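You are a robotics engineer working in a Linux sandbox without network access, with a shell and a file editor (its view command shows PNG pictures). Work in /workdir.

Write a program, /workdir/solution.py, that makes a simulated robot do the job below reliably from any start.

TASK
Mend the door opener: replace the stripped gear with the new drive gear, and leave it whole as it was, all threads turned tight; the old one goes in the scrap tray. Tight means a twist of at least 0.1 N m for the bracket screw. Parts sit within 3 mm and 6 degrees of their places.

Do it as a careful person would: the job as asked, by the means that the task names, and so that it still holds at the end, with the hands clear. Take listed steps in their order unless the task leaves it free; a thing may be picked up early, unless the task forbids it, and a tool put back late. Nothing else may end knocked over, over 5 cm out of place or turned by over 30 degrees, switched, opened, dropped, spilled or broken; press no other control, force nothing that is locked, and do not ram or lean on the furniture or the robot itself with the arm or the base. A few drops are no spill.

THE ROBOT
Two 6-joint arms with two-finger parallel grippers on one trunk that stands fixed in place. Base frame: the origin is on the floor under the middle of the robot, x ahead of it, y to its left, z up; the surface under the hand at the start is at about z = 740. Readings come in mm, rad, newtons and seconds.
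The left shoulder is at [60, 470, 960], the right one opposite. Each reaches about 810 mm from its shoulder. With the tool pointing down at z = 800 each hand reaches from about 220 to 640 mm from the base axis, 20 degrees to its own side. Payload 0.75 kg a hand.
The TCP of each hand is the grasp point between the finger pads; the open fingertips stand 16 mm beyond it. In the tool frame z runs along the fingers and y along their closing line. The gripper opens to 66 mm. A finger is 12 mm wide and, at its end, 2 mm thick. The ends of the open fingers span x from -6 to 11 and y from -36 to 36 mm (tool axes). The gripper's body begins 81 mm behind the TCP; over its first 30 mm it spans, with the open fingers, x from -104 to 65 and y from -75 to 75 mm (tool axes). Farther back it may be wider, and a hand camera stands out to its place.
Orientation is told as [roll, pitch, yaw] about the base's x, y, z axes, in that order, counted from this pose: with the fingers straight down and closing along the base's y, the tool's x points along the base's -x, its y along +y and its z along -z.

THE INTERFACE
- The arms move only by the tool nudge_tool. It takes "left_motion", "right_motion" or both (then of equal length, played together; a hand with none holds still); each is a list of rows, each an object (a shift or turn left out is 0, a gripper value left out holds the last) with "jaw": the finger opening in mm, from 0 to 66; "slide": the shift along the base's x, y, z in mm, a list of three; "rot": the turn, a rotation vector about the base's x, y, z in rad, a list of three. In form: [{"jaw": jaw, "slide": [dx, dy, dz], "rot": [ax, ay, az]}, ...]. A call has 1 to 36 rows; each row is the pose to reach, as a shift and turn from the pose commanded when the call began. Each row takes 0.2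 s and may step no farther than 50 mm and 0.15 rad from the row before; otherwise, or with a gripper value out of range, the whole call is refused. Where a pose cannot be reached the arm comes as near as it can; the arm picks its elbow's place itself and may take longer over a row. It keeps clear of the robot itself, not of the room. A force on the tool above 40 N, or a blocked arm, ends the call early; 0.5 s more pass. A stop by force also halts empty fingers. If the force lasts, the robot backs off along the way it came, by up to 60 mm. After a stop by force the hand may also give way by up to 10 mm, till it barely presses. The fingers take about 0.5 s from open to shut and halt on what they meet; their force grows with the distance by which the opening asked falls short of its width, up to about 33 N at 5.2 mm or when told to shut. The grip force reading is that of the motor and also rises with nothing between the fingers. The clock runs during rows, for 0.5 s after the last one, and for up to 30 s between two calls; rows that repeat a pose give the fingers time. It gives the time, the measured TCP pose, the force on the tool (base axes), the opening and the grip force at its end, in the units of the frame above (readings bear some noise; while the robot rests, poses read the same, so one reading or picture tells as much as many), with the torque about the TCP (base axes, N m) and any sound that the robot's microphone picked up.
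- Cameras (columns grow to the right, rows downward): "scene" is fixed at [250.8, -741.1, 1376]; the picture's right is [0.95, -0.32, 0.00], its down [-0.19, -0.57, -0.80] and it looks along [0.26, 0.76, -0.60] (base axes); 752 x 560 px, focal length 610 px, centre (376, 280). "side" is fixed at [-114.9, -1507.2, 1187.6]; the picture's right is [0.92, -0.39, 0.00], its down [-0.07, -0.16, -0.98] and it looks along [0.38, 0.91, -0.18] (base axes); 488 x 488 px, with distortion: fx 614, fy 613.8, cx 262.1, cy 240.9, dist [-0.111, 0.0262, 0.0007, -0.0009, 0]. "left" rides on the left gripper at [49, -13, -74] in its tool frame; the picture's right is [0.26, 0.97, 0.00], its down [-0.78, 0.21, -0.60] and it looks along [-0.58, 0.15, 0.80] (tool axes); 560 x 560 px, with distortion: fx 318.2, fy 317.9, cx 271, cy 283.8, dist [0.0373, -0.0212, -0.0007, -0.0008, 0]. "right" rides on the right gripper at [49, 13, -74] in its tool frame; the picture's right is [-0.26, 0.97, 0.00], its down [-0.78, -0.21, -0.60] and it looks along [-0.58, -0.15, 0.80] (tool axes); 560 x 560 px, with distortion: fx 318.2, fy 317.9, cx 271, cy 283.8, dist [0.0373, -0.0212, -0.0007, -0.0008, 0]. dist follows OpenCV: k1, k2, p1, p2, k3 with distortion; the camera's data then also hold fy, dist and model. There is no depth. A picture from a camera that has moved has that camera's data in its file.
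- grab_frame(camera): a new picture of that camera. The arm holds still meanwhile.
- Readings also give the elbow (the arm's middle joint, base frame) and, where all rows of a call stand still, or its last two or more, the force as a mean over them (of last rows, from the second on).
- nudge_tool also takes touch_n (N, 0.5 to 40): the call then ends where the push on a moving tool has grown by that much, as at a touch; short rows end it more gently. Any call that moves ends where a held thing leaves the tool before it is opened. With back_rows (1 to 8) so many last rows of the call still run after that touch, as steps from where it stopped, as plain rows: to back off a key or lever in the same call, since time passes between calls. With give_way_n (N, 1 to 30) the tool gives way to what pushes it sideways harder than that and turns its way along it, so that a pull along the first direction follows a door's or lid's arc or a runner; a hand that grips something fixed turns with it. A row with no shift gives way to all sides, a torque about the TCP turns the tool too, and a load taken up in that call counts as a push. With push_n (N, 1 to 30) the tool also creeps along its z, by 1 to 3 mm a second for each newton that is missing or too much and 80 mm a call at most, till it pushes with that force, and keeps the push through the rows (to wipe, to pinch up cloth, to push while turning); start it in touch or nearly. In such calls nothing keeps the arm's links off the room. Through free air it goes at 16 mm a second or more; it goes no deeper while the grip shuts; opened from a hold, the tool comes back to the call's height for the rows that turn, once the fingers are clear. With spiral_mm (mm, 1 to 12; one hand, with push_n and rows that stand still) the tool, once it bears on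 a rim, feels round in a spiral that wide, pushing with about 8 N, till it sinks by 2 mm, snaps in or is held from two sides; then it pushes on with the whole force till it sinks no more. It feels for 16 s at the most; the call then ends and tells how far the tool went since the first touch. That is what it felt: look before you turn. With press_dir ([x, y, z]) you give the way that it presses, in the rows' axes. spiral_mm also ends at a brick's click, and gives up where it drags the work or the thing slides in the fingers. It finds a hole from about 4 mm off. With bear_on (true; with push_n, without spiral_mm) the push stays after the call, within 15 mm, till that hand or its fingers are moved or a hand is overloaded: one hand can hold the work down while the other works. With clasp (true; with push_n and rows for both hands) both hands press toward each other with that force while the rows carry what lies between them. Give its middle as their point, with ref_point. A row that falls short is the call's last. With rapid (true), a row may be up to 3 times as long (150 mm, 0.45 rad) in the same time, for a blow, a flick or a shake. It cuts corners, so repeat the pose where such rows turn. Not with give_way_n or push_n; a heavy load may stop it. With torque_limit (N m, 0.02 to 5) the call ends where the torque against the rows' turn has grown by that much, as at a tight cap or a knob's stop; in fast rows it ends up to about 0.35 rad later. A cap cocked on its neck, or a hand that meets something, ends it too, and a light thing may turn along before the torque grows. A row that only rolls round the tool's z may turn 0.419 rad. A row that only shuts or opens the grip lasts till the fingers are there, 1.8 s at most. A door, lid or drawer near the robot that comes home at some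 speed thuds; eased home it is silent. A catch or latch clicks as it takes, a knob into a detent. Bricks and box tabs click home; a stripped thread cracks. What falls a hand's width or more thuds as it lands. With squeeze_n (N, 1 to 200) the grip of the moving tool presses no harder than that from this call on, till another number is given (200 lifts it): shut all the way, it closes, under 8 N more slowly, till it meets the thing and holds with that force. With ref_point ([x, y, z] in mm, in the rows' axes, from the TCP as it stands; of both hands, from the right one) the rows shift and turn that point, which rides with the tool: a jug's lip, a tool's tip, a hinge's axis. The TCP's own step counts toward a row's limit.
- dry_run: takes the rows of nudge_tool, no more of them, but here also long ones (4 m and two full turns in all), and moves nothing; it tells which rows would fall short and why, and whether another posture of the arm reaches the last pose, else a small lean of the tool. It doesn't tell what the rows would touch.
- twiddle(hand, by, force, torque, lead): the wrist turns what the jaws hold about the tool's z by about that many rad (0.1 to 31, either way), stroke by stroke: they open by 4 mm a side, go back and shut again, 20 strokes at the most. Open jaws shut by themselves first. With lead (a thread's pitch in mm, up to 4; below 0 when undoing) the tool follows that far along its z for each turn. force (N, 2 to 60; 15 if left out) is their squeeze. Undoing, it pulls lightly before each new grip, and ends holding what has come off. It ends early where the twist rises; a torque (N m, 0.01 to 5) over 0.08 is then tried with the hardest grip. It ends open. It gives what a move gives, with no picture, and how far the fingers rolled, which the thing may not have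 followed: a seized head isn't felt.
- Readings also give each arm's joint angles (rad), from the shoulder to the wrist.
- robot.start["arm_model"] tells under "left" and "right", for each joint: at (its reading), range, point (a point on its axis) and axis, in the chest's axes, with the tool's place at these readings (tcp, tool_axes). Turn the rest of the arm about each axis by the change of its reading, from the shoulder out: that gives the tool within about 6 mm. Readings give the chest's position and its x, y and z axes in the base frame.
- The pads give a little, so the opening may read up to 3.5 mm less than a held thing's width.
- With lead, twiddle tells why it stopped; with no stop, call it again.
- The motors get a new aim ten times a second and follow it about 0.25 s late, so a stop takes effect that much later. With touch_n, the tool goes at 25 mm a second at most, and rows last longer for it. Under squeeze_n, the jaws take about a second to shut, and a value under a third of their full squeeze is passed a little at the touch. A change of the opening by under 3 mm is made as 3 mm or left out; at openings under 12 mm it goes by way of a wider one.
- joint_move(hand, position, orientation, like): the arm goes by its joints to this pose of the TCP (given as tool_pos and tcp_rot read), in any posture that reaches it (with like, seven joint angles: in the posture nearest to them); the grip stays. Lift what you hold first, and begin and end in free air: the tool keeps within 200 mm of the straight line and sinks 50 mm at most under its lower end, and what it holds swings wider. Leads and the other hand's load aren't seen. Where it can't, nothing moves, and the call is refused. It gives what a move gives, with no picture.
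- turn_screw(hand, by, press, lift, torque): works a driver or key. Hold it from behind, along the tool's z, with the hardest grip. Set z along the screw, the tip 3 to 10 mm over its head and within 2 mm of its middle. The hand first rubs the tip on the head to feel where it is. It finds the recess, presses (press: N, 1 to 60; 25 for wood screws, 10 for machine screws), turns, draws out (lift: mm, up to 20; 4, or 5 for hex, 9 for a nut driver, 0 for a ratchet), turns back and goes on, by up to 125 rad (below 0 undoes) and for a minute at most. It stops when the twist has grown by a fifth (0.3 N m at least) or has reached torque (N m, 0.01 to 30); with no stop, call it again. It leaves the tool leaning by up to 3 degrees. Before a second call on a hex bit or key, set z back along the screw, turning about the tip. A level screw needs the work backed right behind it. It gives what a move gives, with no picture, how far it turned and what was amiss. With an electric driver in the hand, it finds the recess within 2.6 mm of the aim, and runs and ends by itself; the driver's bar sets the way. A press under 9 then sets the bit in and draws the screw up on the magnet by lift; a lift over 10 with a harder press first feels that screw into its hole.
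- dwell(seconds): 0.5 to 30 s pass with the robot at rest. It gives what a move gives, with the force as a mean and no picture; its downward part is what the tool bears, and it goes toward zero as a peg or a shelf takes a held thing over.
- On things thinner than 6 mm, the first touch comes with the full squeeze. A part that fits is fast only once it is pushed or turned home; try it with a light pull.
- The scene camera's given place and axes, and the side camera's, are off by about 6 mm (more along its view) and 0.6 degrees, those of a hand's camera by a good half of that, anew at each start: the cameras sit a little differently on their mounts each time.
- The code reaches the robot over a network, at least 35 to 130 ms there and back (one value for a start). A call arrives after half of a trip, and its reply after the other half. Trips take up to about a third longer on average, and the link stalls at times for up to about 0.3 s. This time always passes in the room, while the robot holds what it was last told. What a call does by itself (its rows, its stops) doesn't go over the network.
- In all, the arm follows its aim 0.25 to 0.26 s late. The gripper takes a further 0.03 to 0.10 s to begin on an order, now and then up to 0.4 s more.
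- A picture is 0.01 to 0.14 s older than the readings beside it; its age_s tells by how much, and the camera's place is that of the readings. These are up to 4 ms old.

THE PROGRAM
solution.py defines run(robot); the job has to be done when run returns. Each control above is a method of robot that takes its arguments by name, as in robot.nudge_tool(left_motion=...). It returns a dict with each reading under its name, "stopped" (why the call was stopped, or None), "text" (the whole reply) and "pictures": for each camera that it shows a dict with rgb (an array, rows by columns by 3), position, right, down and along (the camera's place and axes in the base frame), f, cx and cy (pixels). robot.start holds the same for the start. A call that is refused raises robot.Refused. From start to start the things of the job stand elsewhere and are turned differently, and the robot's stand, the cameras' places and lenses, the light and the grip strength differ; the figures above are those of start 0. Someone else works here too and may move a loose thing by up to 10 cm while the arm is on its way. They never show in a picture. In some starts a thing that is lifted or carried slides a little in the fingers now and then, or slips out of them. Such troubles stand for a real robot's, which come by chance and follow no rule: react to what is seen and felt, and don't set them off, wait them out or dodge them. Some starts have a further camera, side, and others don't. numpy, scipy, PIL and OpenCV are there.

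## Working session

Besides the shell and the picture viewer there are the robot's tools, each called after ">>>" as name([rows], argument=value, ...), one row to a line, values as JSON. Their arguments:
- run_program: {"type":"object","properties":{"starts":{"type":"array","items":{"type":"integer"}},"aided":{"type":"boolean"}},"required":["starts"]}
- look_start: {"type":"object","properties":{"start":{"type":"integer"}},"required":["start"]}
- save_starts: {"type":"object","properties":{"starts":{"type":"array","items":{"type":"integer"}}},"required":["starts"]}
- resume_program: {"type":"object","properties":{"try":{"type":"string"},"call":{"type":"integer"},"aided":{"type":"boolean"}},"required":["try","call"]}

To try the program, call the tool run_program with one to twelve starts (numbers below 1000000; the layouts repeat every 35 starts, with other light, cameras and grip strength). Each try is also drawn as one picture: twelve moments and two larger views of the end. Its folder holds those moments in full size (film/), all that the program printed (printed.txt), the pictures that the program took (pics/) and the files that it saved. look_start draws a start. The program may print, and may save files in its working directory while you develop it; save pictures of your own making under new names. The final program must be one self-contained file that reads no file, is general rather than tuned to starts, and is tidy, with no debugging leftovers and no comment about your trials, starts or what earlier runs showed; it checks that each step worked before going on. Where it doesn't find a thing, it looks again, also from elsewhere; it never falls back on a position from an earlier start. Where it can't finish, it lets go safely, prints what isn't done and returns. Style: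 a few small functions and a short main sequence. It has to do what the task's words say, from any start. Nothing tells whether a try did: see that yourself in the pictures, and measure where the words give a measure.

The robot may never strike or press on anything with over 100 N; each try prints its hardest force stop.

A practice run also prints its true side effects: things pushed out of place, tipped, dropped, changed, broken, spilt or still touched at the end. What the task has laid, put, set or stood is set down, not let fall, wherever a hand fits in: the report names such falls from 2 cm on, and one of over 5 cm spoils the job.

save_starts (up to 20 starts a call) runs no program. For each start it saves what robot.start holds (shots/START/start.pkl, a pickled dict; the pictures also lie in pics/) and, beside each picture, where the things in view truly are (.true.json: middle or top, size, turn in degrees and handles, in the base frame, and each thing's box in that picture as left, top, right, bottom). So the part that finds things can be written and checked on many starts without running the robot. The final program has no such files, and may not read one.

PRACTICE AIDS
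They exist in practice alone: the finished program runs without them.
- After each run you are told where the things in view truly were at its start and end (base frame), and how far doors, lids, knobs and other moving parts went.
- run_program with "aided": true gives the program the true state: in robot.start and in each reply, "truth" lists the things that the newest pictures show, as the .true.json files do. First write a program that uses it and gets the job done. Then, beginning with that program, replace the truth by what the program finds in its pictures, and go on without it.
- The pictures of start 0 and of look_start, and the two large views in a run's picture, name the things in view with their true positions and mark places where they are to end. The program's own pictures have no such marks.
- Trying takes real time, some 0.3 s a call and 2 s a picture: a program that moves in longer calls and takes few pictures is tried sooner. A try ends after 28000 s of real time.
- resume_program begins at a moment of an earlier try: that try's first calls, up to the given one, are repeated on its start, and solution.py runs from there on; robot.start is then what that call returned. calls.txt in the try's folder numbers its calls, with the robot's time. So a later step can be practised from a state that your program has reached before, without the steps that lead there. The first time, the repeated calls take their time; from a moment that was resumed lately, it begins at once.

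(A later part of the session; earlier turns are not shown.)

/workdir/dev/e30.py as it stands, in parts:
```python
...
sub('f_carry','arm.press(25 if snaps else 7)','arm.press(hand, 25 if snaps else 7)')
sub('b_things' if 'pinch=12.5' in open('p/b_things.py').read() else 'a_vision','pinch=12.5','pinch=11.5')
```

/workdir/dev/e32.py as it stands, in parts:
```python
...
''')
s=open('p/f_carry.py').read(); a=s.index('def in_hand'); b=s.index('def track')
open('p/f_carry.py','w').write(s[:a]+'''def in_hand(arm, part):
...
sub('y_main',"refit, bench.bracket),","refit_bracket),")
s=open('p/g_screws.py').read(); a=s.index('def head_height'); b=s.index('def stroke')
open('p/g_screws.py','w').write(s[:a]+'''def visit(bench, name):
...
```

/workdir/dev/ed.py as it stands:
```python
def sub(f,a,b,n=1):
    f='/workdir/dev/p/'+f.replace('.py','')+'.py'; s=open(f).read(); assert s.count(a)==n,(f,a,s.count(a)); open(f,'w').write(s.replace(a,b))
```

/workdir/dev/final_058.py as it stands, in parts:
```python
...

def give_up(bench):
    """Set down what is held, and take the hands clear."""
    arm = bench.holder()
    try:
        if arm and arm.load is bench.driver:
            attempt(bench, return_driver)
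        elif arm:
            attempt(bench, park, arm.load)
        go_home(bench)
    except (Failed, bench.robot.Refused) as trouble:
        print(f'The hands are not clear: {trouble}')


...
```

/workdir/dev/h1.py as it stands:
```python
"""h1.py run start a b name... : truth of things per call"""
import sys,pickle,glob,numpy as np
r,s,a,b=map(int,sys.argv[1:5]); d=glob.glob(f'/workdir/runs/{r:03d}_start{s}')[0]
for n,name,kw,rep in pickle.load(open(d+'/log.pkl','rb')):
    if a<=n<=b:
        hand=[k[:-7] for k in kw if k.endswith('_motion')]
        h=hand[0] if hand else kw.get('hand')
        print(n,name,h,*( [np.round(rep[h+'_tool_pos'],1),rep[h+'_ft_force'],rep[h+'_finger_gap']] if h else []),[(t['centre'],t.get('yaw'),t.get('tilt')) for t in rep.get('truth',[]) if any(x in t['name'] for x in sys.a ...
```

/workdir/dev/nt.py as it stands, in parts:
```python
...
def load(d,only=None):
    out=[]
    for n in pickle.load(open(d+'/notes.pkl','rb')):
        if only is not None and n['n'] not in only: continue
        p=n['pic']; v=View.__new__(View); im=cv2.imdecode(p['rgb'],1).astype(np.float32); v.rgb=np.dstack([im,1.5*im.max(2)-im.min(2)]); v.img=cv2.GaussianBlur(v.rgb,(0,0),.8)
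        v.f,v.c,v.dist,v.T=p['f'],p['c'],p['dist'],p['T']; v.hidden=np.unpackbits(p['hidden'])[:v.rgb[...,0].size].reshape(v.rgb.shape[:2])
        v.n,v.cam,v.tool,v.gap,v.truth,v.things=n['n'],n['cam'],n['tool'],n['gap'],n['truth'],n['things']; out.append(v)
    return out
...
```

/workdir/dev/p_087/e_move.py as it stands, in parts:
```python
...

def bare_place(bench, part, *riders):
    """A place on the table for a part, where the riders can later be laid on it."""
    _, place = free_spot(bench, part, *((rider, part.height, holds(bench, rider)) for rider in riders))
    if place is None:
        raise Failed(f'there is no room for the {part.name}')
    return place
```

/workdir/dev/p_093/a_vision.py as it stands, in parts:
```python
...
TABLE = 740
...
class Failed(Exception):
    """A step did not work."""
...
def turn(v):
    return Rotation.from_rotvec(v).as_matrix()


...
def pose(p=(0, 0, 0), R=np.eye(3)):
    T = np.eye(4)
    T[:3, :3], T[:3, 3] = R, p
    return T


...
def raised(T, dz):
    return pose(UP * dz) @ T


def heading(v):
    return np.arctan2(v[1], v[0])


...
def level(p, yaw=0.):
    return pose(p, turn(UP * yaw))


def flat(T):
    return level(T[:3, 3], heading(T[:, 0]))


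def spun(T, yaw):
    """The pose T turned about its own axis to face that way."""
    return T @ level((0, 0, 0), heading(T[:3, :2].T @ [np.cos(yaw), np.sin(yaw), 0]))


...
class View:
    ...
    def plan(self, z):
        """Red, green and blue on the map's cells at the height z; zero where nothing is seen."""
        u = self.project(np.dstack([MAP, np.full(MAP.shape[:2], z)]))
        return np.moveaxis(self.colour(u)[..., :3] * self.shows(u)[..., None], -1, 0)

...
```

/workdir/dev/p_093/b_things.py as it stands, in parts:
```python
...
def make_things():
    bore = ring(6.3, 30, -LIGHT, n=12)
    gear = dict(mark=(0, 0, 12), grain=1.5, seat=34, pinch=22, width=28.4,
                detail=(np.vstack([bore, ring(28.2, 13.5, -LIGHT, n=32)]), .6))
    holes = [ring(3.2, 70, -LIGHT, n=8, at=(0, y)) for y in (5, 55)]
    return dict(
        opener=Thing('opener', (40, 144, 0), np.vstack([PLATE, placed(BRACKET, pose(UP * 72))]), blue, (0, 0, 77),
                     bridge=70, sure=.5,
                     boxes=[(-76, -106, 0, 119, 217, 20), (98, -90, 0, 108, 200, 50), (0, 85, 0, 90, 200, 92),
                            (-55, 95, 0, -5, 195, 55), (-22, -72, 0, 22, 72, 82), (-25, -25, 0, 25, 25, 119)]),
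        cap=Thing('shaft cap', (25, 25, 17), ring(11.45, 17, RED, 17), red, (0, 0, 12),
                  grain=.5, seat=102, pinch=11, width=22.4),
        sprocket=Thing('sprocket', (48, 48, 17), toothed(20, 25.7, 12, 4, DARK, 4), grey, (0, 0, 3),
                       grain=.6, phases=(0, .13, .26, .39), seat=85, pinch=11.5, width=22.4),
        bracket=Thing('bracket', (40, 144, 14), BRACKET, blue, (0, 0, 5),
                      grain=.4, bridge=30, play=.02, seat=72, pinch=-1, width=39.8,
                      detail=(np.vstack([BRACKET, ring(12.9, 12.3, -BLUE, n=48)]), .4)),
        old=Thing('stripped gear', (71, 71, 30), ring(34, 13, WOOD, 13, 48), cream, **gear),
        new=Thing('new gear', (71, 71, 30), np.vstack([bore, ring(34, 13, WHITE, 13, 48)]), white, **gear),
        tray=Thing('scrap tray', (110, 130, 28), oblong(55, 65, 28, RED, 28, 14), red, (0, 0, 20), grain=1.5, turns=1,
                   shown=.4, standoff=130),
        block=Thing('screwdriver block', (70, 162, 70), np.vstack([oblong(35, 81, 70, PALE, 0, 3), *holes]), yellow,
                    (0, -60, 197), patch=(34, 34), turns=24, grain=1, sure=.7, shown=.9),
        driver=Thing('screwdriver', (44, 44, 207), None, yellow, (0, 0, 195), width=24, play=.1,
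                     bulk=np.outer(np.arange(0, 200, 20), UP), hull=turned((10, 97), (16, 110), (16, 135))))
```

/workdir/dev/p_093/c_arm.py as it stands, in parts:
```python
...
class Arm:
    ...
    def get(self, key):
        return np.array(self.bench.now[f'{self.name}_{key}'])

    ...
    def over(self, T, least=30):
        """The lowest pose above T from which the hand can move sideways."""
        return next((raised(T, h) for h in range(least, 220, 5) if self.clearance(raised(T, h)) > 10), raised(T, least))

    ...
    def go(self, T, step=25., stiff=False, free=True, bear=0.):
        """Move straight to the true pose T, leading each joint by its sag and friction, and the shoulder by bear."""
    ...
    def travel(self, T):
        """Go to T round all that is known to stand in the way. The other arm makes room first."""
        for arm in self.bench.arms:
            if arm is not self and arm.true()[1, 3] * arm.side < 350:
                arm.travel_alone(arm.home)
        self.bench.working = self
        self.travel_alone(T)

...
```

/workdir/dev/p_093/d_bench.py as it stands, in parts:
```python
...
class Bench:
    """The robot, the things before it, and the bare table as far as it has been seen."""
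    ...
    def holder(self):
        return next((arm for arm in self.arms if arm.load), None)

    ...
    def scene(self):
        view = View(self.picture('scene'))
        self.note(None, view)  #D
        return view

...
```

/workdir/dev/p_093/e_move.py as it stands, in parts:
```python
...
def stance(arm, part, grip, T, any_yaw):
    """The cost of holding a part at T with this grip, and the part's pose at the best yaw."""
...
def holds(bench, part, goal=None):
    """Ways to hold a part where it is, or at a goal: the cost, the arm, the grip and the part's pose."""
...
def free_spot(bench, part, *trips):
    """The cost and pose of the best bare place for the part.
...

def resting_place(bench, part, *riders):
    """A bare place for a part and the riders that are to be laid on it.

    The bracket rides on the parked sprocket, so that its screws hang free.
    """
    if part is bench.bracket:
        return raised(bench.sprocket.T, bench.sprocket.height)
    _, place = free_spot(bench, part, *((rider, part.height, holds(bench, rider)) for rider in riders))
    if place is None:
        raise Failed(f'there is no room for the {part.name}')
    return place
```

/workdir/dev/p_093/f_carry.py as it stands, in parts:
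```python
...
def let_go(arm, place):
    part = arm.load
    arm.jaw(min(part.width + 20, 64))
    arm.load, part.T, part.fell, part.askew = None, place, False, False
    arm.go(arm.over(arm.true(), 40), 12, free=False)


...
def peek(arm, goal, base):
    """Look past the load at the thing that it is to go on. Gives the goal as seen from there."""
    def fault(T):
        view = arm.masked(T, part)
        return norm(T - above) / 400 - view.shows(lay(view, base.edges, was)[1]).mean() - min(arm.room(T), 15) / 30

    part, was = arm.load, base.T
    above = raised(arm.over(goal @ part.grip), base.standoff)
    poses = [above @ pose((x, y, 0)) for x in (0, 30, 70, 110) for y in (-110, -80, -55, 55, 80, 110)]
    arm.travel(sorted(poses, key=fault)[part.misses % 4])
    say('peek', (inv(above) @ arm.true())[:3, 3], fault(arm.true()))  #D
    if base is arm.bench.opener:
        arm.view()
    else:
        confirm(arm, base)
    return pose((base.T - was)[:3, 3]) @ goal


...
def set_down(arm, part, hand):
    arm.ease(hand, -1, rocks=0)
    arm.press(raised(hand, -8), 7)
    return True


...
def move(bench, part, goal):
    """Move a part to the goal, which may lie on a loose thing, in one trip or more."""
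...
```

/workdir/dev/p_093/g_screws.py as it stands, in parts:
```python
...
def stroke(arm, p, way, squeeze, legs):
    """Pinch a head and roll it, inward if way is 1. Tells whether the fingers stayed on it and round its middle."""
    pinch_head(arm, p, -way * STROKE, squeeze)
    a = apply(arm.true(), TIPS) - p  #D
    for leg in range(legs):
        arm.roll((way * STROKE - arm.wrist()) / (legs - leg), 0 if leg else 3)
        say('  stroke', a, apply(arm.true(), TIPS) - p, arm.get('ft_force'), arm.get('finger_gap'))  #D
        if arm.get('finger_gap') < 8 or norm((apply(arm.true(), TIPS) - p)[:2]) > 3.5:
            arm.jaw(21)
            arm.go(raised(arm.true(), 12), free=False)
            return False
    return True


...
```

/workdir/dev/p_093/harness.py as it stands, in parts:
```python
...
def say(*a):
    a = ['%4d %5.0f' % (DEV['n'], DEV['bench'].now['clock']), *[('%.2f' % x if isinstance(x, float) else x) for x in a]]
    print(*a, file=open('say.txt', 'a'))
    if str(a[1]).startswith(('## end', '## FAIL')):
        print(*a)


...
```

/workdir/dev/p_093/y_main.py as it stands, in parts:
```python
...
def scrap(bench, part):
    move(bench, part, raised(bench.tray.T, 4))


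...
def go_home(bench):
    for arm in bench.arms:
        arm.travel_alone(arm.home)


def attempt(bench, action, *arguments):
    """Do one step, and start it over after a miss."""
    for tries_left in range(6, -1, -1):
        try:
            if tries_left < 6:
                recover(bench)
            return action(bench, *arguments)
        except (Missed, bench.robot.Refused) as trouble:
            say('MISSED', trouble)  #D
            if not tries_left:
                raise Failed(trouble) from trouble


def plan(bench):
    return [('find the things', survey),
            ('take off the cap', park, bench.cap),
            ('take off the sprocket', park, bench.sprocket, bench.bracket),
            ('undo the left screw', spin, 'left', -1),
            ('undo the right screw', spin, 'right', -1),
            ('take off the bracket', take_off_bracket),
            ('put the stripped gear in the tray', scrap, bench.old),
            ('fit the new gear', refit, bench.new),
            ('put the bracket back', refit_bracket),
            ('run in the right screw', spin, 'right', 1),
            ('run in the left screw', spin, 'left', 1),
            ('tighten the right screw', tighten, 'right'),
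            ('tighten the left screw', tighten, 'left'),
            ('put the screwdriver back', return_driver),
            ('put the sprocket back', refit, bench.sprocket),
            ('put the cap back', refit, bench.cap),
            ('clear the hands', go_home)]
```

```bash
cd /workdir/dev; cat > /tmp/e.py <<'EOF'
from ed import sub
sub('f_carry.py','''    return pose((base.T - was)[:3, 3]) @ goal''','''    return pose((base.T - was)[:3, 3] * [1, 1, 0]) @ goal''')
sub('y_main.py','''    move(bench, part, raised(bench.tray.T, 4))''','''    move(bench, part, level([*bench.tray.T[:2, 3], TABLE + 4]))''')
sub('g_screws.py','''[:2]) > 3.5:''','''[:2]) > 5.3:''')
EOF
PYTHONPATH=. python3 /tmp/e.py; cat p/a_vision.py
```

```text
"""Replace the stripped drive gear of the door opener.

Lengths are in mm, angles in rad, poses are 4 x 4 matrices in the base frame.
"""
import copy
import itertools

import cv2
import numpy as np
from numpy.linalg import inv, norm
from scipy.ndimage import maximum_filter1d
from scipy.spatial.transform import Rotation

TABLE = 740
UP = np.array([0., 0, 1])
DOWN = np.diag([-1., 1., -1.])


class Failed(Exception):
    """A step did not work."""


class Missed(Failed):
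    """An attempt went wrong in a way that another one may mend."""


class Stuck(Missed):
    """A part does not come off the shaft."""


# ---------------------------------------------------------------- poses

def turn(v):
    return Rotation.from_rotvec(v).as_matrix()


def turn_of(R):
    return Rotation.from_matrix(R).as_rotvec()


def pose(p=(0, 0, 0), R=np.eye(3)):
    T = np.eye(4)
    T[:3, :3], T[:3, 3] = R, p
    return T


def apply(T, P):
    return np.asarray(P, float) @ T[:3, :3].T + T[:3, 3]


def gap_to(A, B):
    """The shift and turn that take pose A to pose B."""
    return np.r_[B[:3, 3] - A[:3, 3], turn_of(B[:3, :3] @ A[:3, :3].T)]


def moved(T, d):
    return pose(T[:3, 3] + d[:3], turn(d[3:]) @ T[:3, :3])


def about(p, v):
    """The turn v about the point p."""
    return pose(p, turn(v)) @ pose(-p)


def raised(T, dz):
    return pose(UP * dz) @ T


def heading(v):
    return np.arctan2(v[1], v[0])


def lean(T):
    return np.arccos(min(abs(T[2, 2]), 1))


def level(p, yaw=0.):
    return pose(p, turn(UP * yaw))


def flat(T):
    return level(T[:3, 3], heading(T[:, 0]))


def spun(T, yaw):
    """The pose T turned about its own axis to face that way."""
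    return T @ level((0, 0, 0), heading(T[:3, :2].T @ [np.cos(yaw), np.sin(yaw), 0]))


def pointing(yaw, tilt=0.):
    """Axes of a hand that points down, tilted toward the heading yaw."""
    return turn(UP * yaw) @ turn([0, -tilt, 0]) @ DOWN


def first(option):
    return option[0]


def spread(*sigma):
    return np.diag(np.square(np.array(sigma, float)))


# ---------------------------------------------------------------- pictures

MAP = np.stack(np.meshgrid(np.arange(150, 800, 2.), np.arange(-700, 700, 2.)), -1)


class View:
    """A picture (red, green, blue, and how far it is from dark grey) with the pose of its camera."""

    def __init__(self, picture, T=None):
        rgb = np.asarray(picture['rgb'], np.float32)
        self.rgb = np.dstack([rgb, 1.5 * rgb.max(2) - rgb.min(2)])
        self.img = cv2.GaussianBlur(self.rgb, (0, 0), .8)
        self.f = np.array([picture['f'], picture.get('fy', picture['f'])])
        self.c = np.array([picture['cx'], picture['cy']]) - .5
        self.dist = np.array(picture.get('dist', np.zeros(5)), float)
        axes = turn(turn_of(np.array([picture['right'], picture['down'], picture['along']]).T))
        self.T = pose(picture['position'], axes) if T is None else T
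        self.hidden = np.zeros(self.rgb.shape[:2], np.uint8)

    def coarser(self, p, grain):
        """This view with pixels of at least grain mm at the point p."""
        size = min(round(len(self.rgb) * norm(p - self.T[:3, 3]) / self.f[0] / grain), len(self.rgb))
        view, k = copy.copy(self), size / len(self.rgb)
        view.rgb, view.hidden = (cv2.resize(a, None, fx=k, fy=k, interpolation=cv2.INTER_AREA)
                                 for a in (self.rgb, self.hidden))
        view.img, view.f, view.c = cv2.GaussianBlur(view.rgb, (0, 0), 1.), self.f * k, (self.c + .5) * k - .5
        return view

    def project(self, P):
        q = (P - self.T[:3, 3]) @ self.T[:3, :3]
        x, y = np.moveaxis(q[..., :2] / np.maximum(q[..., 2:], 1.), -1, 0)
        k1, k2, p1, p2, _ = self.dist
        r = np.minimum(x * x + y * y, 2.)
        g = 1 + k1 * r + k2 * r * r
        return self.c + self.f * np.stack([x * g + 2 * p1 * x * y + p2 * (r + 2 * x * x),
                                           y * g + 2 * p2 * x * y + p1 * (r + 2 * y * y)], -1)

    def ray(self, u):
        K = np.array([[self.f[0], 0, self.c[0]], [0, self.f[1], self.c[1]], [0, 0, 1]])
        d = self.T[:3, :3] @ np.r_[cv2.undistortPoints(np.array([[u]], float), K, self.dist).ravel(), 1]
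        return d / norm(d)

    def colour(self, u):
        m = np.asarray(u, np.float32)
        return cv2.remap(self.img, m[..., 0], m[..., 1], cv2.INTER_LINEAR, borderMode=cv2.BORDER_REPLICATE)

    def shows(self, u):
        h, w = self.hidden.shape
        x, y = np.clip(u[..., 0], 0, w - 1).astype(int), np.clip(u[..., 1], 0, h - 1).astype(int)
        return (x > 2) & (x < w - 3) & (y > 2) & (y < h - 3) & (self.hidden[y, x] == 0)

    def without(self, P):
        """This view with all that lies behind the points P left out."""
        view, hull = copy.copy(self), cv2.convexHull(np.clip(self.project(P), -3000, 3000).astype(np.int32))
        view.hidden = cv2.polylines(cv2.fillConvexPoly(self.hidden.copy(), hull, 1), [hull], True, 1, 9)
        return view

    def plan(self, z):
        """Red, green and blue on the map's cells at the height z; zero where nothing is seen."""
        u = self.project(np.dstack([MAP, np.full(MAP.shape[:2], z)]))
        return np.moveaxis(self.colour(u)[..., :3] * self.shows(u)[..., None], -1, 0)

    def patches(self, colour, z, size, bridge=6):
        """Level poses of the patches of a colour that measure about size at the height z."""
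        mask = cv2.morphologyEx(colour(*self.plan(z)).astype(np.uint8), cv2.MORPH_OPEN, np.ones((3, 3)))
        mask = cv2.morphologyEx(mask, cv2.MORPH_CLOSE, np.ones((bridge // 2, bridge // 2)))
        for contour in cv2.findContours(mask, cv2.RETR_EXTERNAL, cv2.CHAIN_APPROX_SIMPLE)[0]:
            middle, sides, angle = cv2.minAreaRect(MAP[contour[:, 0, 1], contour[:, 0, 0]].astype(np.float32))
            ratio = np.sort(sides) / np.sort(size)
            if ratio.min() > .55 and ratio.max() < 1.9:
                yield level([*middle, z], np.radians(angle + 90 * (sides[0] > sides[1])))


def red(r, g, b):
    return r > 2.1 * g + 5


def blue(r, g, b):
    return b > 1.25 * r + 8


def cream(r, g, b):
    return (g > .7 * r) & (b * r < .9 * g * g) & (r > 80)


def yellow(r, g, b):
    return cream(r, g, b) & (b * r < .66 * g * g)


def brown(r, g, b):
    return (r > 1.15 * g) & (r < 1.9 * g) & (g > 1.1 * b) & (r > 35)


def white(r, g, b):
    return (b > .55 * r) & (b > 1.7 * np.median(b[brown(r, g, b)]))


def grey(r, g, b):
    return (r < 1.25 * b) & (b < 1.25 * r) & ~white(r, g, b)


# ---------------------------------------------------------------- outlines
# One row for each sample of an edge: point, tangent, outward direction, the colour that the inside
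# has more of, and the height of the wall below the edge.

BLUE, RED, WOOD, PALE = np.array([[-1, 0, 1, 0], [1, -1, 0, 0], [.8, .4, -.7, 0], [.7, .5, -.4, 0]])
WHITE, LIGHT, DARK = np.array([[0, .3, .7, 0], [.33, .33, .33, 0], [0, 0, 0, -1]])


def line(a, b, out, cue, wall=0., step=5.):
    a, b = np.array(a, float), np.array(b, float)
    n = max(2, int(norm(b - a) / step))
    return np.hstack([a + np.outer((np.arange(n) + .5) / n, b - a),
                      np.tile(np.r_[(b - a) / norm(b - a), out, cue, wall], (n, 1))])


def ring(r, z, cue, wall=0., n=24, at=(0, 0)):
    a = np.arange(n) * 2 * np.pi / n
    out = np.stack([np.cos(a), np.sin(a), 0 * a], 1)
    return np.hstack([out * r + [*at, z], np.cross(UP, out), out, np.tile(np.r_[cue, wall], (n, 1))])


def turned(*profile):
    """Points on a round body, from pairs of radius and height."""
    return np.vstack([ring(r, z, LIGHT, n=12)[:, :3] for r, z in profile])


def oblong(x, y, z, cue, wall=0., corner=0., step=5.):
    return np.vstack([line((s * x, corner - y, z), (s * x, y - corner, z), (s, 0, 0), cue, wall, step) for s in (-1, 1)]
                     + [line((corner - x, s * y, z), (x - corner, s * y, z), (0, s, 0), cue, wall, step) for s in (-1, 1)])


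def toothed(root, tip, count, z, cue, wall):
    a = (np.arange(count)[:, None] + [-.375, -.15, .15, .375]).ravel() * 2 * np.pi / count
    P = np.c_[np.c_[np.cos(a), np.sin(a)] * np.tile([root, tip, tip, root], count)[:, None], np.full(len(a), z)]
    return np.vstack([line(p, q, np.cross(q - p, UP) / norm(q - p), cue, wall) for p, q in zip(P, np.roll(P, -1, 0))])


def placed(E, T):
    return np.hstack([apply(T, E[:, :3]), E[:, 3:6] @ T[:3, :3].T, E[:, 6:9] @ T[:3, :3].T, E[:, 9:]])


def lay(view, E, T):
    """The points of the outline E that bound it in this view, their pixels and outward normals."""
    P = E[:, :3].copy()
    P[:, 2] -= E[:, 13] * (np.sum((apply(inv(T), view.T[:3, 3]) - P) * E[:, 6:9], 1) > 0)
    u, along, out = (view.project(apply(T, P + d)) for d in (0, E[:, 3:6] * .1, E[:, 6:9] * .1))
    n = (along - u)[:, ::-1] * [1, -1]
    return P, u, n * (np.sign(np.sum(n * (out - u), 1)) / (norm(n, axis=1) + 1e-9))[:, None]


def match(view, E, u, n, reach, least):
    """How far along its normal each sample meets a fitting edge, and how clear that is."""
    d = np.arange(-reach - 2, reach + 2.01, .5)
    probe = u[:, None] + d[:, None] * n[:, None]
    side = (n[:, ::-1] * [1, -1])[:, None]
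    c = sum(np.einsum('ndk,nk->nd', view.colour(probe + k * side), E[:, 9:13]) for k in (-1.5, 0, 1.5)) / 3
    s = (c[:, :-6] - c[:, 6:]) * view.shows(probe[:, 3:-3])
    a, b, c, d = s[:, :-2], s[:, 1:-1], s[:, 2:], d[4:-4]
    peak = (b >= a) & (b >= c) & (a > 0) & (c > 0) & (b > least)
    best = np.arange(len(s)), np.argmax(peak * b * np.exp(-.35 * (d / reach) ** 2), 1)
    a, b, c = a[best], b[best], c[best]
    return d[best[1]] + .25 * (a - c) / np.minimum(a - 2 * b + c, -1e-6), peak[best] * np.minimum(b / (3 * least), 1)


def fit(view, E, expected, pivot, doubt, guess=None, reaches=(10, 7, 5, 3, 2, 2), least=7):
    """Fit an outline's pose to a view. Gives the pose, the share that matches, and the doubt left."""
    T = expected if guess is None else guess
    local, prior = apply(inv(expected), pivot), inv(doubt)
    for reach in reaches:
        P, u, n = lay(view, E, T)
        seen = view.shows(u)
        if seen.sum() < max(6, .15 * len(E)):
            return expected, 0., doubt
        P, u, n = P[seen], u[seen], n[seen]
        off, w = match(view, E[seen], u, n, reach, least)
        goal = u + off[:, None] * n
        for scale in (reach / 2, reach / 3, reach / 4):
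            X, c = apply(T, P), apply(T, local)
            u = view.project(X)
            r = np.sum((goal - u) * n, 1)
            g = np.stack([np.sum((view.project(X + e * .1) - u) * n, 1) * 10 for e in np.eye(3)], 1)
            J, W = np.hstack([g, np.cross(X - c, g)]), .5 * w / (1 + (r / max(scale, .6)) ** 2) ** 2
            H = J.T @ (J * W[:, None]) + prior
            d = np.linalg.solve(H, J.T @ (W * r) - prior @ np.r_[c - pivot, gap_to(expected, T)[3:]])
            T = pose(d[:3]) @ about(c, d[3:]) @ T
    return T, np.average((w > 0) & (abs(r) < 1.2), weights=1 / (((n @ n.T) ** 8).sum(1) + 10)), inv(H)


def sweep(view, E, T, span, step=3, count=3):
    """The likeliest poses among those that T gives when it is swung about the camera."""
    _, u, n = lay(view, E, T)
    seen = view.shows(u)
    if seen.sum() < 6:
        return [T]
    g = np.arange(-span, span + 1, step)
    shifts = np.stack(np.meshgrid(g, g), -1).reshape(-1, 1, 2)
    at = u + shifts
    s = np.einsum('snk,nk->sn', view.colour(at - 4 * n) - view.colour(at + 4 * n), E[:, 9:13])
    score = (np.clip(s, -15, 40) * view.shows(at) / (((n @ n.T) ** 8 * seen).sum(1) + 10)).sum(1)
    middle, eye, poses = u[seen].mean(0), view.T[:3, 3], []
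    for _ in range(count):
        best = shifts[np.argmax(score), 0]
        score[norm(shifts[:, 0] - best, axis=1) < 9] = -np.inf
        poses.append(about(eye, np.cross(view.ray(middle), view.ray(middle + best))) @ T)
    return poses


def best_fit(fits):
    return max(fits, key=lambda f: f[1], default=(None, 0.))
```

```bash
cd /workdir/dev; cat > m6.py <<'EOF'
import pickle,glob,sys,numpy as np,re
for d in sorted(glob.glob('/workdir/runs/0[5-9]*_start*')):
    n=int(d.split('/')[-1][:3])
    if n not in (57,59,68,72,79,80,81,82,83,87,92,93): continue
    try: L=pickle.load(open(d+'/log.pkl','rb'))
    except Exception as e: continue
    steps=[(int(l.split()[0]),l.split()[3]) for l in open(d+'/say.txt') if ' ## ' in l]
    last={}
    for c,name,kw,r in L:
        for t in r.get('truth',[]):
            if t['name'] in('screw block','scrap tray','new drive gear','shaft cap','chain sprocket','bearing bracket') and t.get('centre'):
                p=np.array(t['centre'])
                if t['name'] in last:
                    q,yaw=last[t['name']]
                    hands=[np.linalg.norm(np.array(r[h+'_tool_pos'])-x) for h in('left','right') for x in (p,q)] if 'left_tool_pos' in r else [99]
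                    gaps=[r.get(h+'_gripper_force',0) for h in('left','right')]
                    if np.linalg.norm(p-q)>15 and abs(p[2]-q[2])<2 and p[2]<780 and min(hands)>40:
                        print(d.split('/')[-1],[s for k,s in steps if k<=c][-1],c,t['name'],q,p,yaw,t['yaw'])
                last[t['name']]=p,t['yaw']
EOF
python3 m6.py
```

```text
057_start4 14 690 chain sprocket [327. 407. 748.] [397. 455. 748.] -50.0 -47.0
059_start23 14 776 chain sprocket [ 285. -404.  748.] [ 339. -402.  748.] -128.0 -130.0
068_start105 7 366 new drive gear [483. 324. 755.] [458. 250. 755.] -6.0 -2.0
068_start106 15 879 shaft cap [334. -80. 748.] [301.  -6. 748.] -80.0 -80.0
072_start143 12 1338 shaft cap [342.  67. 748.] [312.  61. 748.] -99.0 -104.0
072_start154 8 439 shaft cap [338.  58. 748.] [356.  65. 748.] -100.0 -122.0
079_start354 15 855 shaft cap [256. -76. 748.] [250.  -5. 748.] -65.0 -56.0
079_start356 14 751 chain sprocket [270.  99. 748.] [244.  19. 748.] -98.0 -107.0
080_start372 7 373 new drive gear [314. -19. 755.] [312. -76. 755.] -138.0 -138.0
082_start390 15 840 shaft cap [282. -36. 748.] [289.  36. 748.] -79.0 -78.0
083_start399 8 569 shaft cap [342.  68. 748.] [342.  86. 748.] -98.0 -140.0
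083_start402 7 387 new drive gear [431. 427. 755.] [357. 425. 755.] 90.0 90.0
083_start403 7 391 new drive gear [447. 272. 755.] [508. 281. 755.] 172.0 171.0
087_start406 15 879 shaft cap [282.  13. 748.] [240. -30. 748.] -101.0 -100.0
087_start408 7 373 new drive gear [505. 149. 755.] [511.  49. 755.] 157.0 158.0
092_start423 15 958 shaft cap [337.  64. 748.] [284. 149. 748.] -99.0 -111.0
092_start429 14 846 chain sprocket [275.  64. 748.] [258. 159. 748.] -74.0 -72.0
093_start431 15 923 shaft cap [337. -97. 748.] [344. -41. 748.] -81.0 -81.0
```

```bash
cd /workdir/dev; cat > p/z_run.py <<'EOF'
def lay_down(arm):
    """Lower the load to a bare place, the screwdriver nearly flat, and let go there."""
    part = arm.load
    place = stance(arm, part, part.grip, bare_place(arm.bench, part), True)[1]
    if part is arm.bench.driver:
        place = spun(place, heading(place[:3, 3] - arm.shoulder)) @ pose((-100, 0, 0), turn([0, 1.3, 0]))
    hand = place @ inv(part.held)
    arm.travel(arm.over(hand))
    set_down(arm, part, hand)
    let_go(arm, place)


def let_things_be(bench):
    """Set down what is held, in its own place if that can be done, and take the hands clear."""
    if bench.holder() and bench.holder().load is bench.driver:
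        with contextlib.suppress(Failed):
            attempt(bench, return_driver)
    if bench.holder():
        lay_down(bench.holder())
    go_home(bench)


def run(robot):
    bench = Bench(robot)
    steps = plan(bench)
    for done, (_, action, *arguments) in enumerate(steps):
        try:
            attempt(bench, action, *arguments)
        except Failed as trouble:
            print(f'Stopped: {trouble}. Not done:', ', '.join(text for text, *_ in steps[done:]))
            return give_up(bench)
    print('The new gear is in, and the opener is whole again.')
EOF
cat mp.py; cat xj.py
```

```text
"""mp.py [last=N] [from=RUN:START:STEP|cCALL] [x=extra] [final] [only=0,1,2] [drop=STEP,ROWMIN,ROWMAX,SEED,ZMIN]"""
import zlib,sys,pickle,base64,glob,re
o=dict(a.split('=') if '=' in a else (a,1) for a in sys.argv[1:]); state=None
src='\n\n'.join(open(f).read().rstrip('\n')+'\n' for f in sorted(glob.glob('/workdir/dev/p/[a-y]_*.py')))
if 'final' in o:
    src=''.join(l for l in src.splitlines(True) if not l.rstrip().endswith('#D'))+'\n\n'+open('/workdir/dev/p/z_run.py').read()
else:
    if 'from' in o:
        r,st,k=o['from'].split(':'); d=glob.glob(f'/workdir/runs/{int(r):03d}_start{st}')[0]
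        n,s=[(n,s) for n,s in pickle.load(open(d+'/states.pkl','rb')).items() if (n==int(k[1:]) if k[0]=='c' else pickle.loads(zlib.decompress(s))[0]==int(k))][0]
        state=base64.b64encode(s if k[0]!='c' and 'step' not in o else zlib.compress(pickle.dumps((int(o.get('step',-1)),*pickle.loads(zlib.decompress(s))[1:])))).decode(); print('resume',d.split('/')[-1],'call',n)
    if 'x' in o: src+='\n\n'+open(f"/workdir/dev/{o['x']}.py").read()
    src+=open('/workdir/dev/p/harness.py').read()+f"\nSTATE = {state!r}\nLAST = {o.get('last',99)}\nONLY = [{o.get('only','')}]\nDROP = [{o.get('drop','')}]\n"
open(o.get('out','/workdir/solution.py'),'w').write(src); compile(src,'s','exec')
def extra(bench):
    arm = bench.working = bench.holder()
    arm.go(raised(arm.true(), 40), 8, free=False)
    in_hand(arm, arm.load)
    recover(bench)
    attempt(bench, refit_bracket)
    say('## end extra')
```

```bash
cd /workdir/dev; git -C /workdir status >/dev/null 2>&1; cat > p/z_run.py <<'EOF'
def run(robot):
    bench = Bench(robot)
    steps = plan(bench)
    for done, (_, action, *arguments) in enumerate(steps):
        try:
            attempt(bench, action, *arguments)
        except Failed as trouble:
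            print(f'Stopped: {trouble}. Not done:', ', '.join(text for text, *_ in steps[done:]))
            return give_up(bench)
    print('The new gear is in, and the opener is whole again.')
EOF
cat > /tmp/e.py <<'EOF'
from ed import sub
sub('e_move.py','''def resting_place(bench, part, *riders):
    """A bare place for a part and the riders that are to be laid on it.

    The bracket rides on the parked sprocket, so that its screws hang free.
    """
    if part is bench.bracket:
        return raised(bench.sprocket.T, bench.sprocket.height)
    _, place = free_spot(bench, part, *((rider, part.height, holds(bench, rider)) for rider in riders))
    if place is None:
        raise Failed(f'there is no room for the {part.name}')
    return place
''','''def bare_place(bench, part, *riders):
    """A place on the table for a part and the riders that are to be laid on it."""
    _, place = free_spot(bench, part, *((rider, part.height, holds(bench, rider)) for rider in riders))
    if place is None:
        raise Failed(f'there is no room for the {part.name}')
    return place


def resting_place(bench, part, *riders):
    """Where a part waits. The bracket rides on the parked sprocket, so that its screws hang free."""
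    return raised(bench.sprocket.T, bench.sprocket.height) if part is bench.bracket else bare_place(bench, part, *riders)
''')
sub('y_main.py','''def attempt(bench''','''def lay_down(bench):
    """Lower the load, if there is one, to a bare place and let go. The screwdriver is laid nearly flat."""
    arm = bench.holder()
    if arm:
        part = arm.load
        _, place = stance(arm, part, part.grip, bare_place(bench, part), True)
        if part is bench.driver:
            place = spun(place, heading(place[:3, 3] - arm.shoulder)) @ pose((-100, 0, 0), turn([0, 1.3, 0]))
        hand = place @ inv(part.held)
        arm.travel(arm.over(hand))
        set_down(arm, part, hand)
        let_go(arm, place)


def attempt(bench''')
sub('y_main.py','''def plan(bench):''','''def give_up(bench):
    """Put away what is held, and take the hands clear."""
    has_driver = any(arm.load is bench.driver for arm in bench.arms)
    for action in [return_driver] * has_driver + [lay_down, go_home]:
        try:
            attempt(bench, action)
        except Failed as trouble:
            print(f'While clearing up: {trouble}.')


def plan(bench):''')
sub('b_things.py','''yellow, (0, 0, 195), width=24, play=.1,''','''yellow, (0, 0, 195), width=24, play=.1, patch=(207, 44),''')
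EOF
PYTHONPATH=. python3 /tmp/e.py; cat > xg.py <<'EOF'
def extra(bench):
    bench.working = bench.holder()
    attempt(bench, lay_down)
    bench.scene()
    give_up(bench)
    bench.scene()
    say('## end extra')
EOF
grep -n "## 13" ../runs/093_start432/say.txt ../runs/093_start440/say.txt; python3 mp.py from=93:432:13 last=13 x=xg
```

```text
../runs/093_start432/say.txt:624: 807  1347 ## 13 put the screwdriver back
../runs/093_start440/say.txt:936:1146  1798 ## 13 put the screwdriver back
resume 093_start432 call 807
```

>>> resume_program(try="093_start432", call=807, aided=true)

```text
start 432: the program ran to its end; ended at 1375 s after 16 calls; force stops 0; side effects: none; picture: runs/094_start432/film.png
truly, at the start (base frame, mm): new drive gear middle [508.0, 221.0, 755.0], turned 101.0 degrees; bearing bracket middle [350.0, 60.0, 818.0], turned -90.0 degrees; chain sprocket middle [350.0, 60.0, 833.0], turned -90.0 degrees; bracket screw middle [350.0, 118.0, 811.0], turned -90.0 degrees; bracket screw middle [350.0, 2.0, 811.0], turned -90.0 degrees; shaft cap middle [350.0, 60.0, 851.0], turned -90.0 degrees; stripped gear middle [350.0, 60.0, 789.0], turned -90.0 degrees; scrap tray inside top [496.0, -139.0, 744.0], turned -2.0 degrees; cross screwdriver middle [341.0, -289.0, 848.0], turned -120.0 degrees; screw block middle [352.0, -227.0, 775.0], turned -102.0 degrees; scrap tray middle [496.0, -139.0, 754.0], turned -92.0 degrees
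truly, at the end (base frame, mm): new drive gear middle [350.0, 59.0, 789.0], turned 60.0 degrees; bearing bracket middle [350.0, 61.0, 818.0], turned -91.0 degrees; chain sprocket middle [323.0, 342.0, 748.0], turned -61.0 degrees; bracket screw middle [350.0, 118.0, 811.0], turned -135.0 degrees; bracket screw middle [350.0, 2.0, 811.0], turned -114.0 degrees; shaft cap middle [261.0, -79.0, 748.0], turned -66.0 degrees; stripped gear middle [501.0, -137.0, 759.0], turned -133.0 degrees; scrap tray inside top [496.0, -139.0, 744.0], turned -2.0 degrees; cross screwdriver middle [334.0, -439.0, 755.0], turned -173.0 degrees; screw block middle [352.0, -227.0, 775.0], turned -102.0 degrees
 807  1347 ## end 13 cpu 0.59
 823  1375 ## end extra
```

```bash
cd /workdir/runs/094_start432; cat say.txt | cut -c1-200; cd ../../dev; python3 h1.py 94 432 808 823 screwdriver | cut -c1-200
```

```text
 807  1347 ## end 13 cpu 0.59
 807  1347 free spot screwdriver 63.13 [ 330. -436.  740.]
 807  1347   route right [344. 111. 974.] [array([ 344.,  111., 1014.]), array([ 345.,   69., 1017.]), array([ 346.,   26., 1003.]), array([ 354., -294.,  871.])] [ 358. -432.  803.]
 813  1362    ease [ 1.19  0.54 16.64] [-4.8 -0.5  1.8]
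 814  1364    ease [0.78 0.26 4.  ] [-5.3 -1.5  2.2]
 819  1370   route left [ 296.  401. 1067.] [] [ 300.  400. 1060.]
 820  1371   route right [ 362. -432.  826.] [] [ 300. -400. 1060.]
 823  1375 ## end extra
808 nudge_tool right [ 327.    84.8 1016.5] [4.8, 14.4, 1.0] 25.4 [([329.0, 79.0, 986.0], 113.0, 91)]  
809 nudge_tool right [ 334.5   56.1 1019.1] [6.4, 13.9, 1.5] 25.4 [([333.0, 49.0, 990.0], 176.0, 85)]  
810 nudge_tool right [ 344.1   28.3 1005.3] [6.5, 13.0, 2.8] 25.4 [([339.0, 20.0, 977.0], -166.0, 78)]  
811 nudge_tool right [ 360.8 -295.4  869.7] [0.6, 1.2, 0.8] 25.4 [([336.0, -302.0, 860.0], -167.0, 33)]  
812 nudge_tool right [ 360.3 -436.1  798. ] [-6.7, -0.5, 1.4] 25.4 [([332.0, -438.0, 799.0], -173.0, 12)]  
813 nudge_tool right [ 361.2 -436.4  785. ] [-4.8, -0.5, 1.8] 25.4 [([333.0, -438.0, 786.0], -173.0, 12)]  
814 nudge_tool right [ 360.8 -436.7  772.3] [-5.3, -1.5, 2.2] 25.4 [([333.0, -439.0, 773.0], -173.0, 12)]  
815 nudge_tool right [ 360.8 -436.7  771. ] [-2.5, -0.5, 7.2] 25.4 [([333.0, -439.0, 772.0], -173.0, 12)]  
816 nudge_tool right [ 361.  -436.8  769.3] [-4.1, -0.2, 2.4] 44.5 [([334.0, -439.0, 755.0], -173.0, 0)]  
817 nudge_tool right [ 364.3 -436.3  820.4] [5.1, 0.0, -3.7] 44.5 [([334.0, -439.0, 755.0], -173.0, 0)]  
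818 dwell None [([334.0, -439.0, 755.0], -173.0, 0)]  
819 grab_frame None [([334.0, -439.0, 755.0], -173.0, 0)]  
820 nudge_tool left [ 302.7  394.5 1061.7] [-0.5, 0.4, 0.3] 29.8 [([334.0, -439.0, 755.0], -173.0, 0)]  
821 nudge_tool right [ 300.6 -406.  1065.8] [2.0, 0.5, -3.2] 44.5 [([334.0, -439.0, 755.0], -173.0, 0)]  
822 dwell None [([334.0, -439.0, 755.0], -173.0, 0)]  
823 grab_frame None [([334.0, -439.0, 755.0], -173.0, 0)]  
```

```bash
cd /workdir/dev; python3 mp.py
```

```text
(no output)
```

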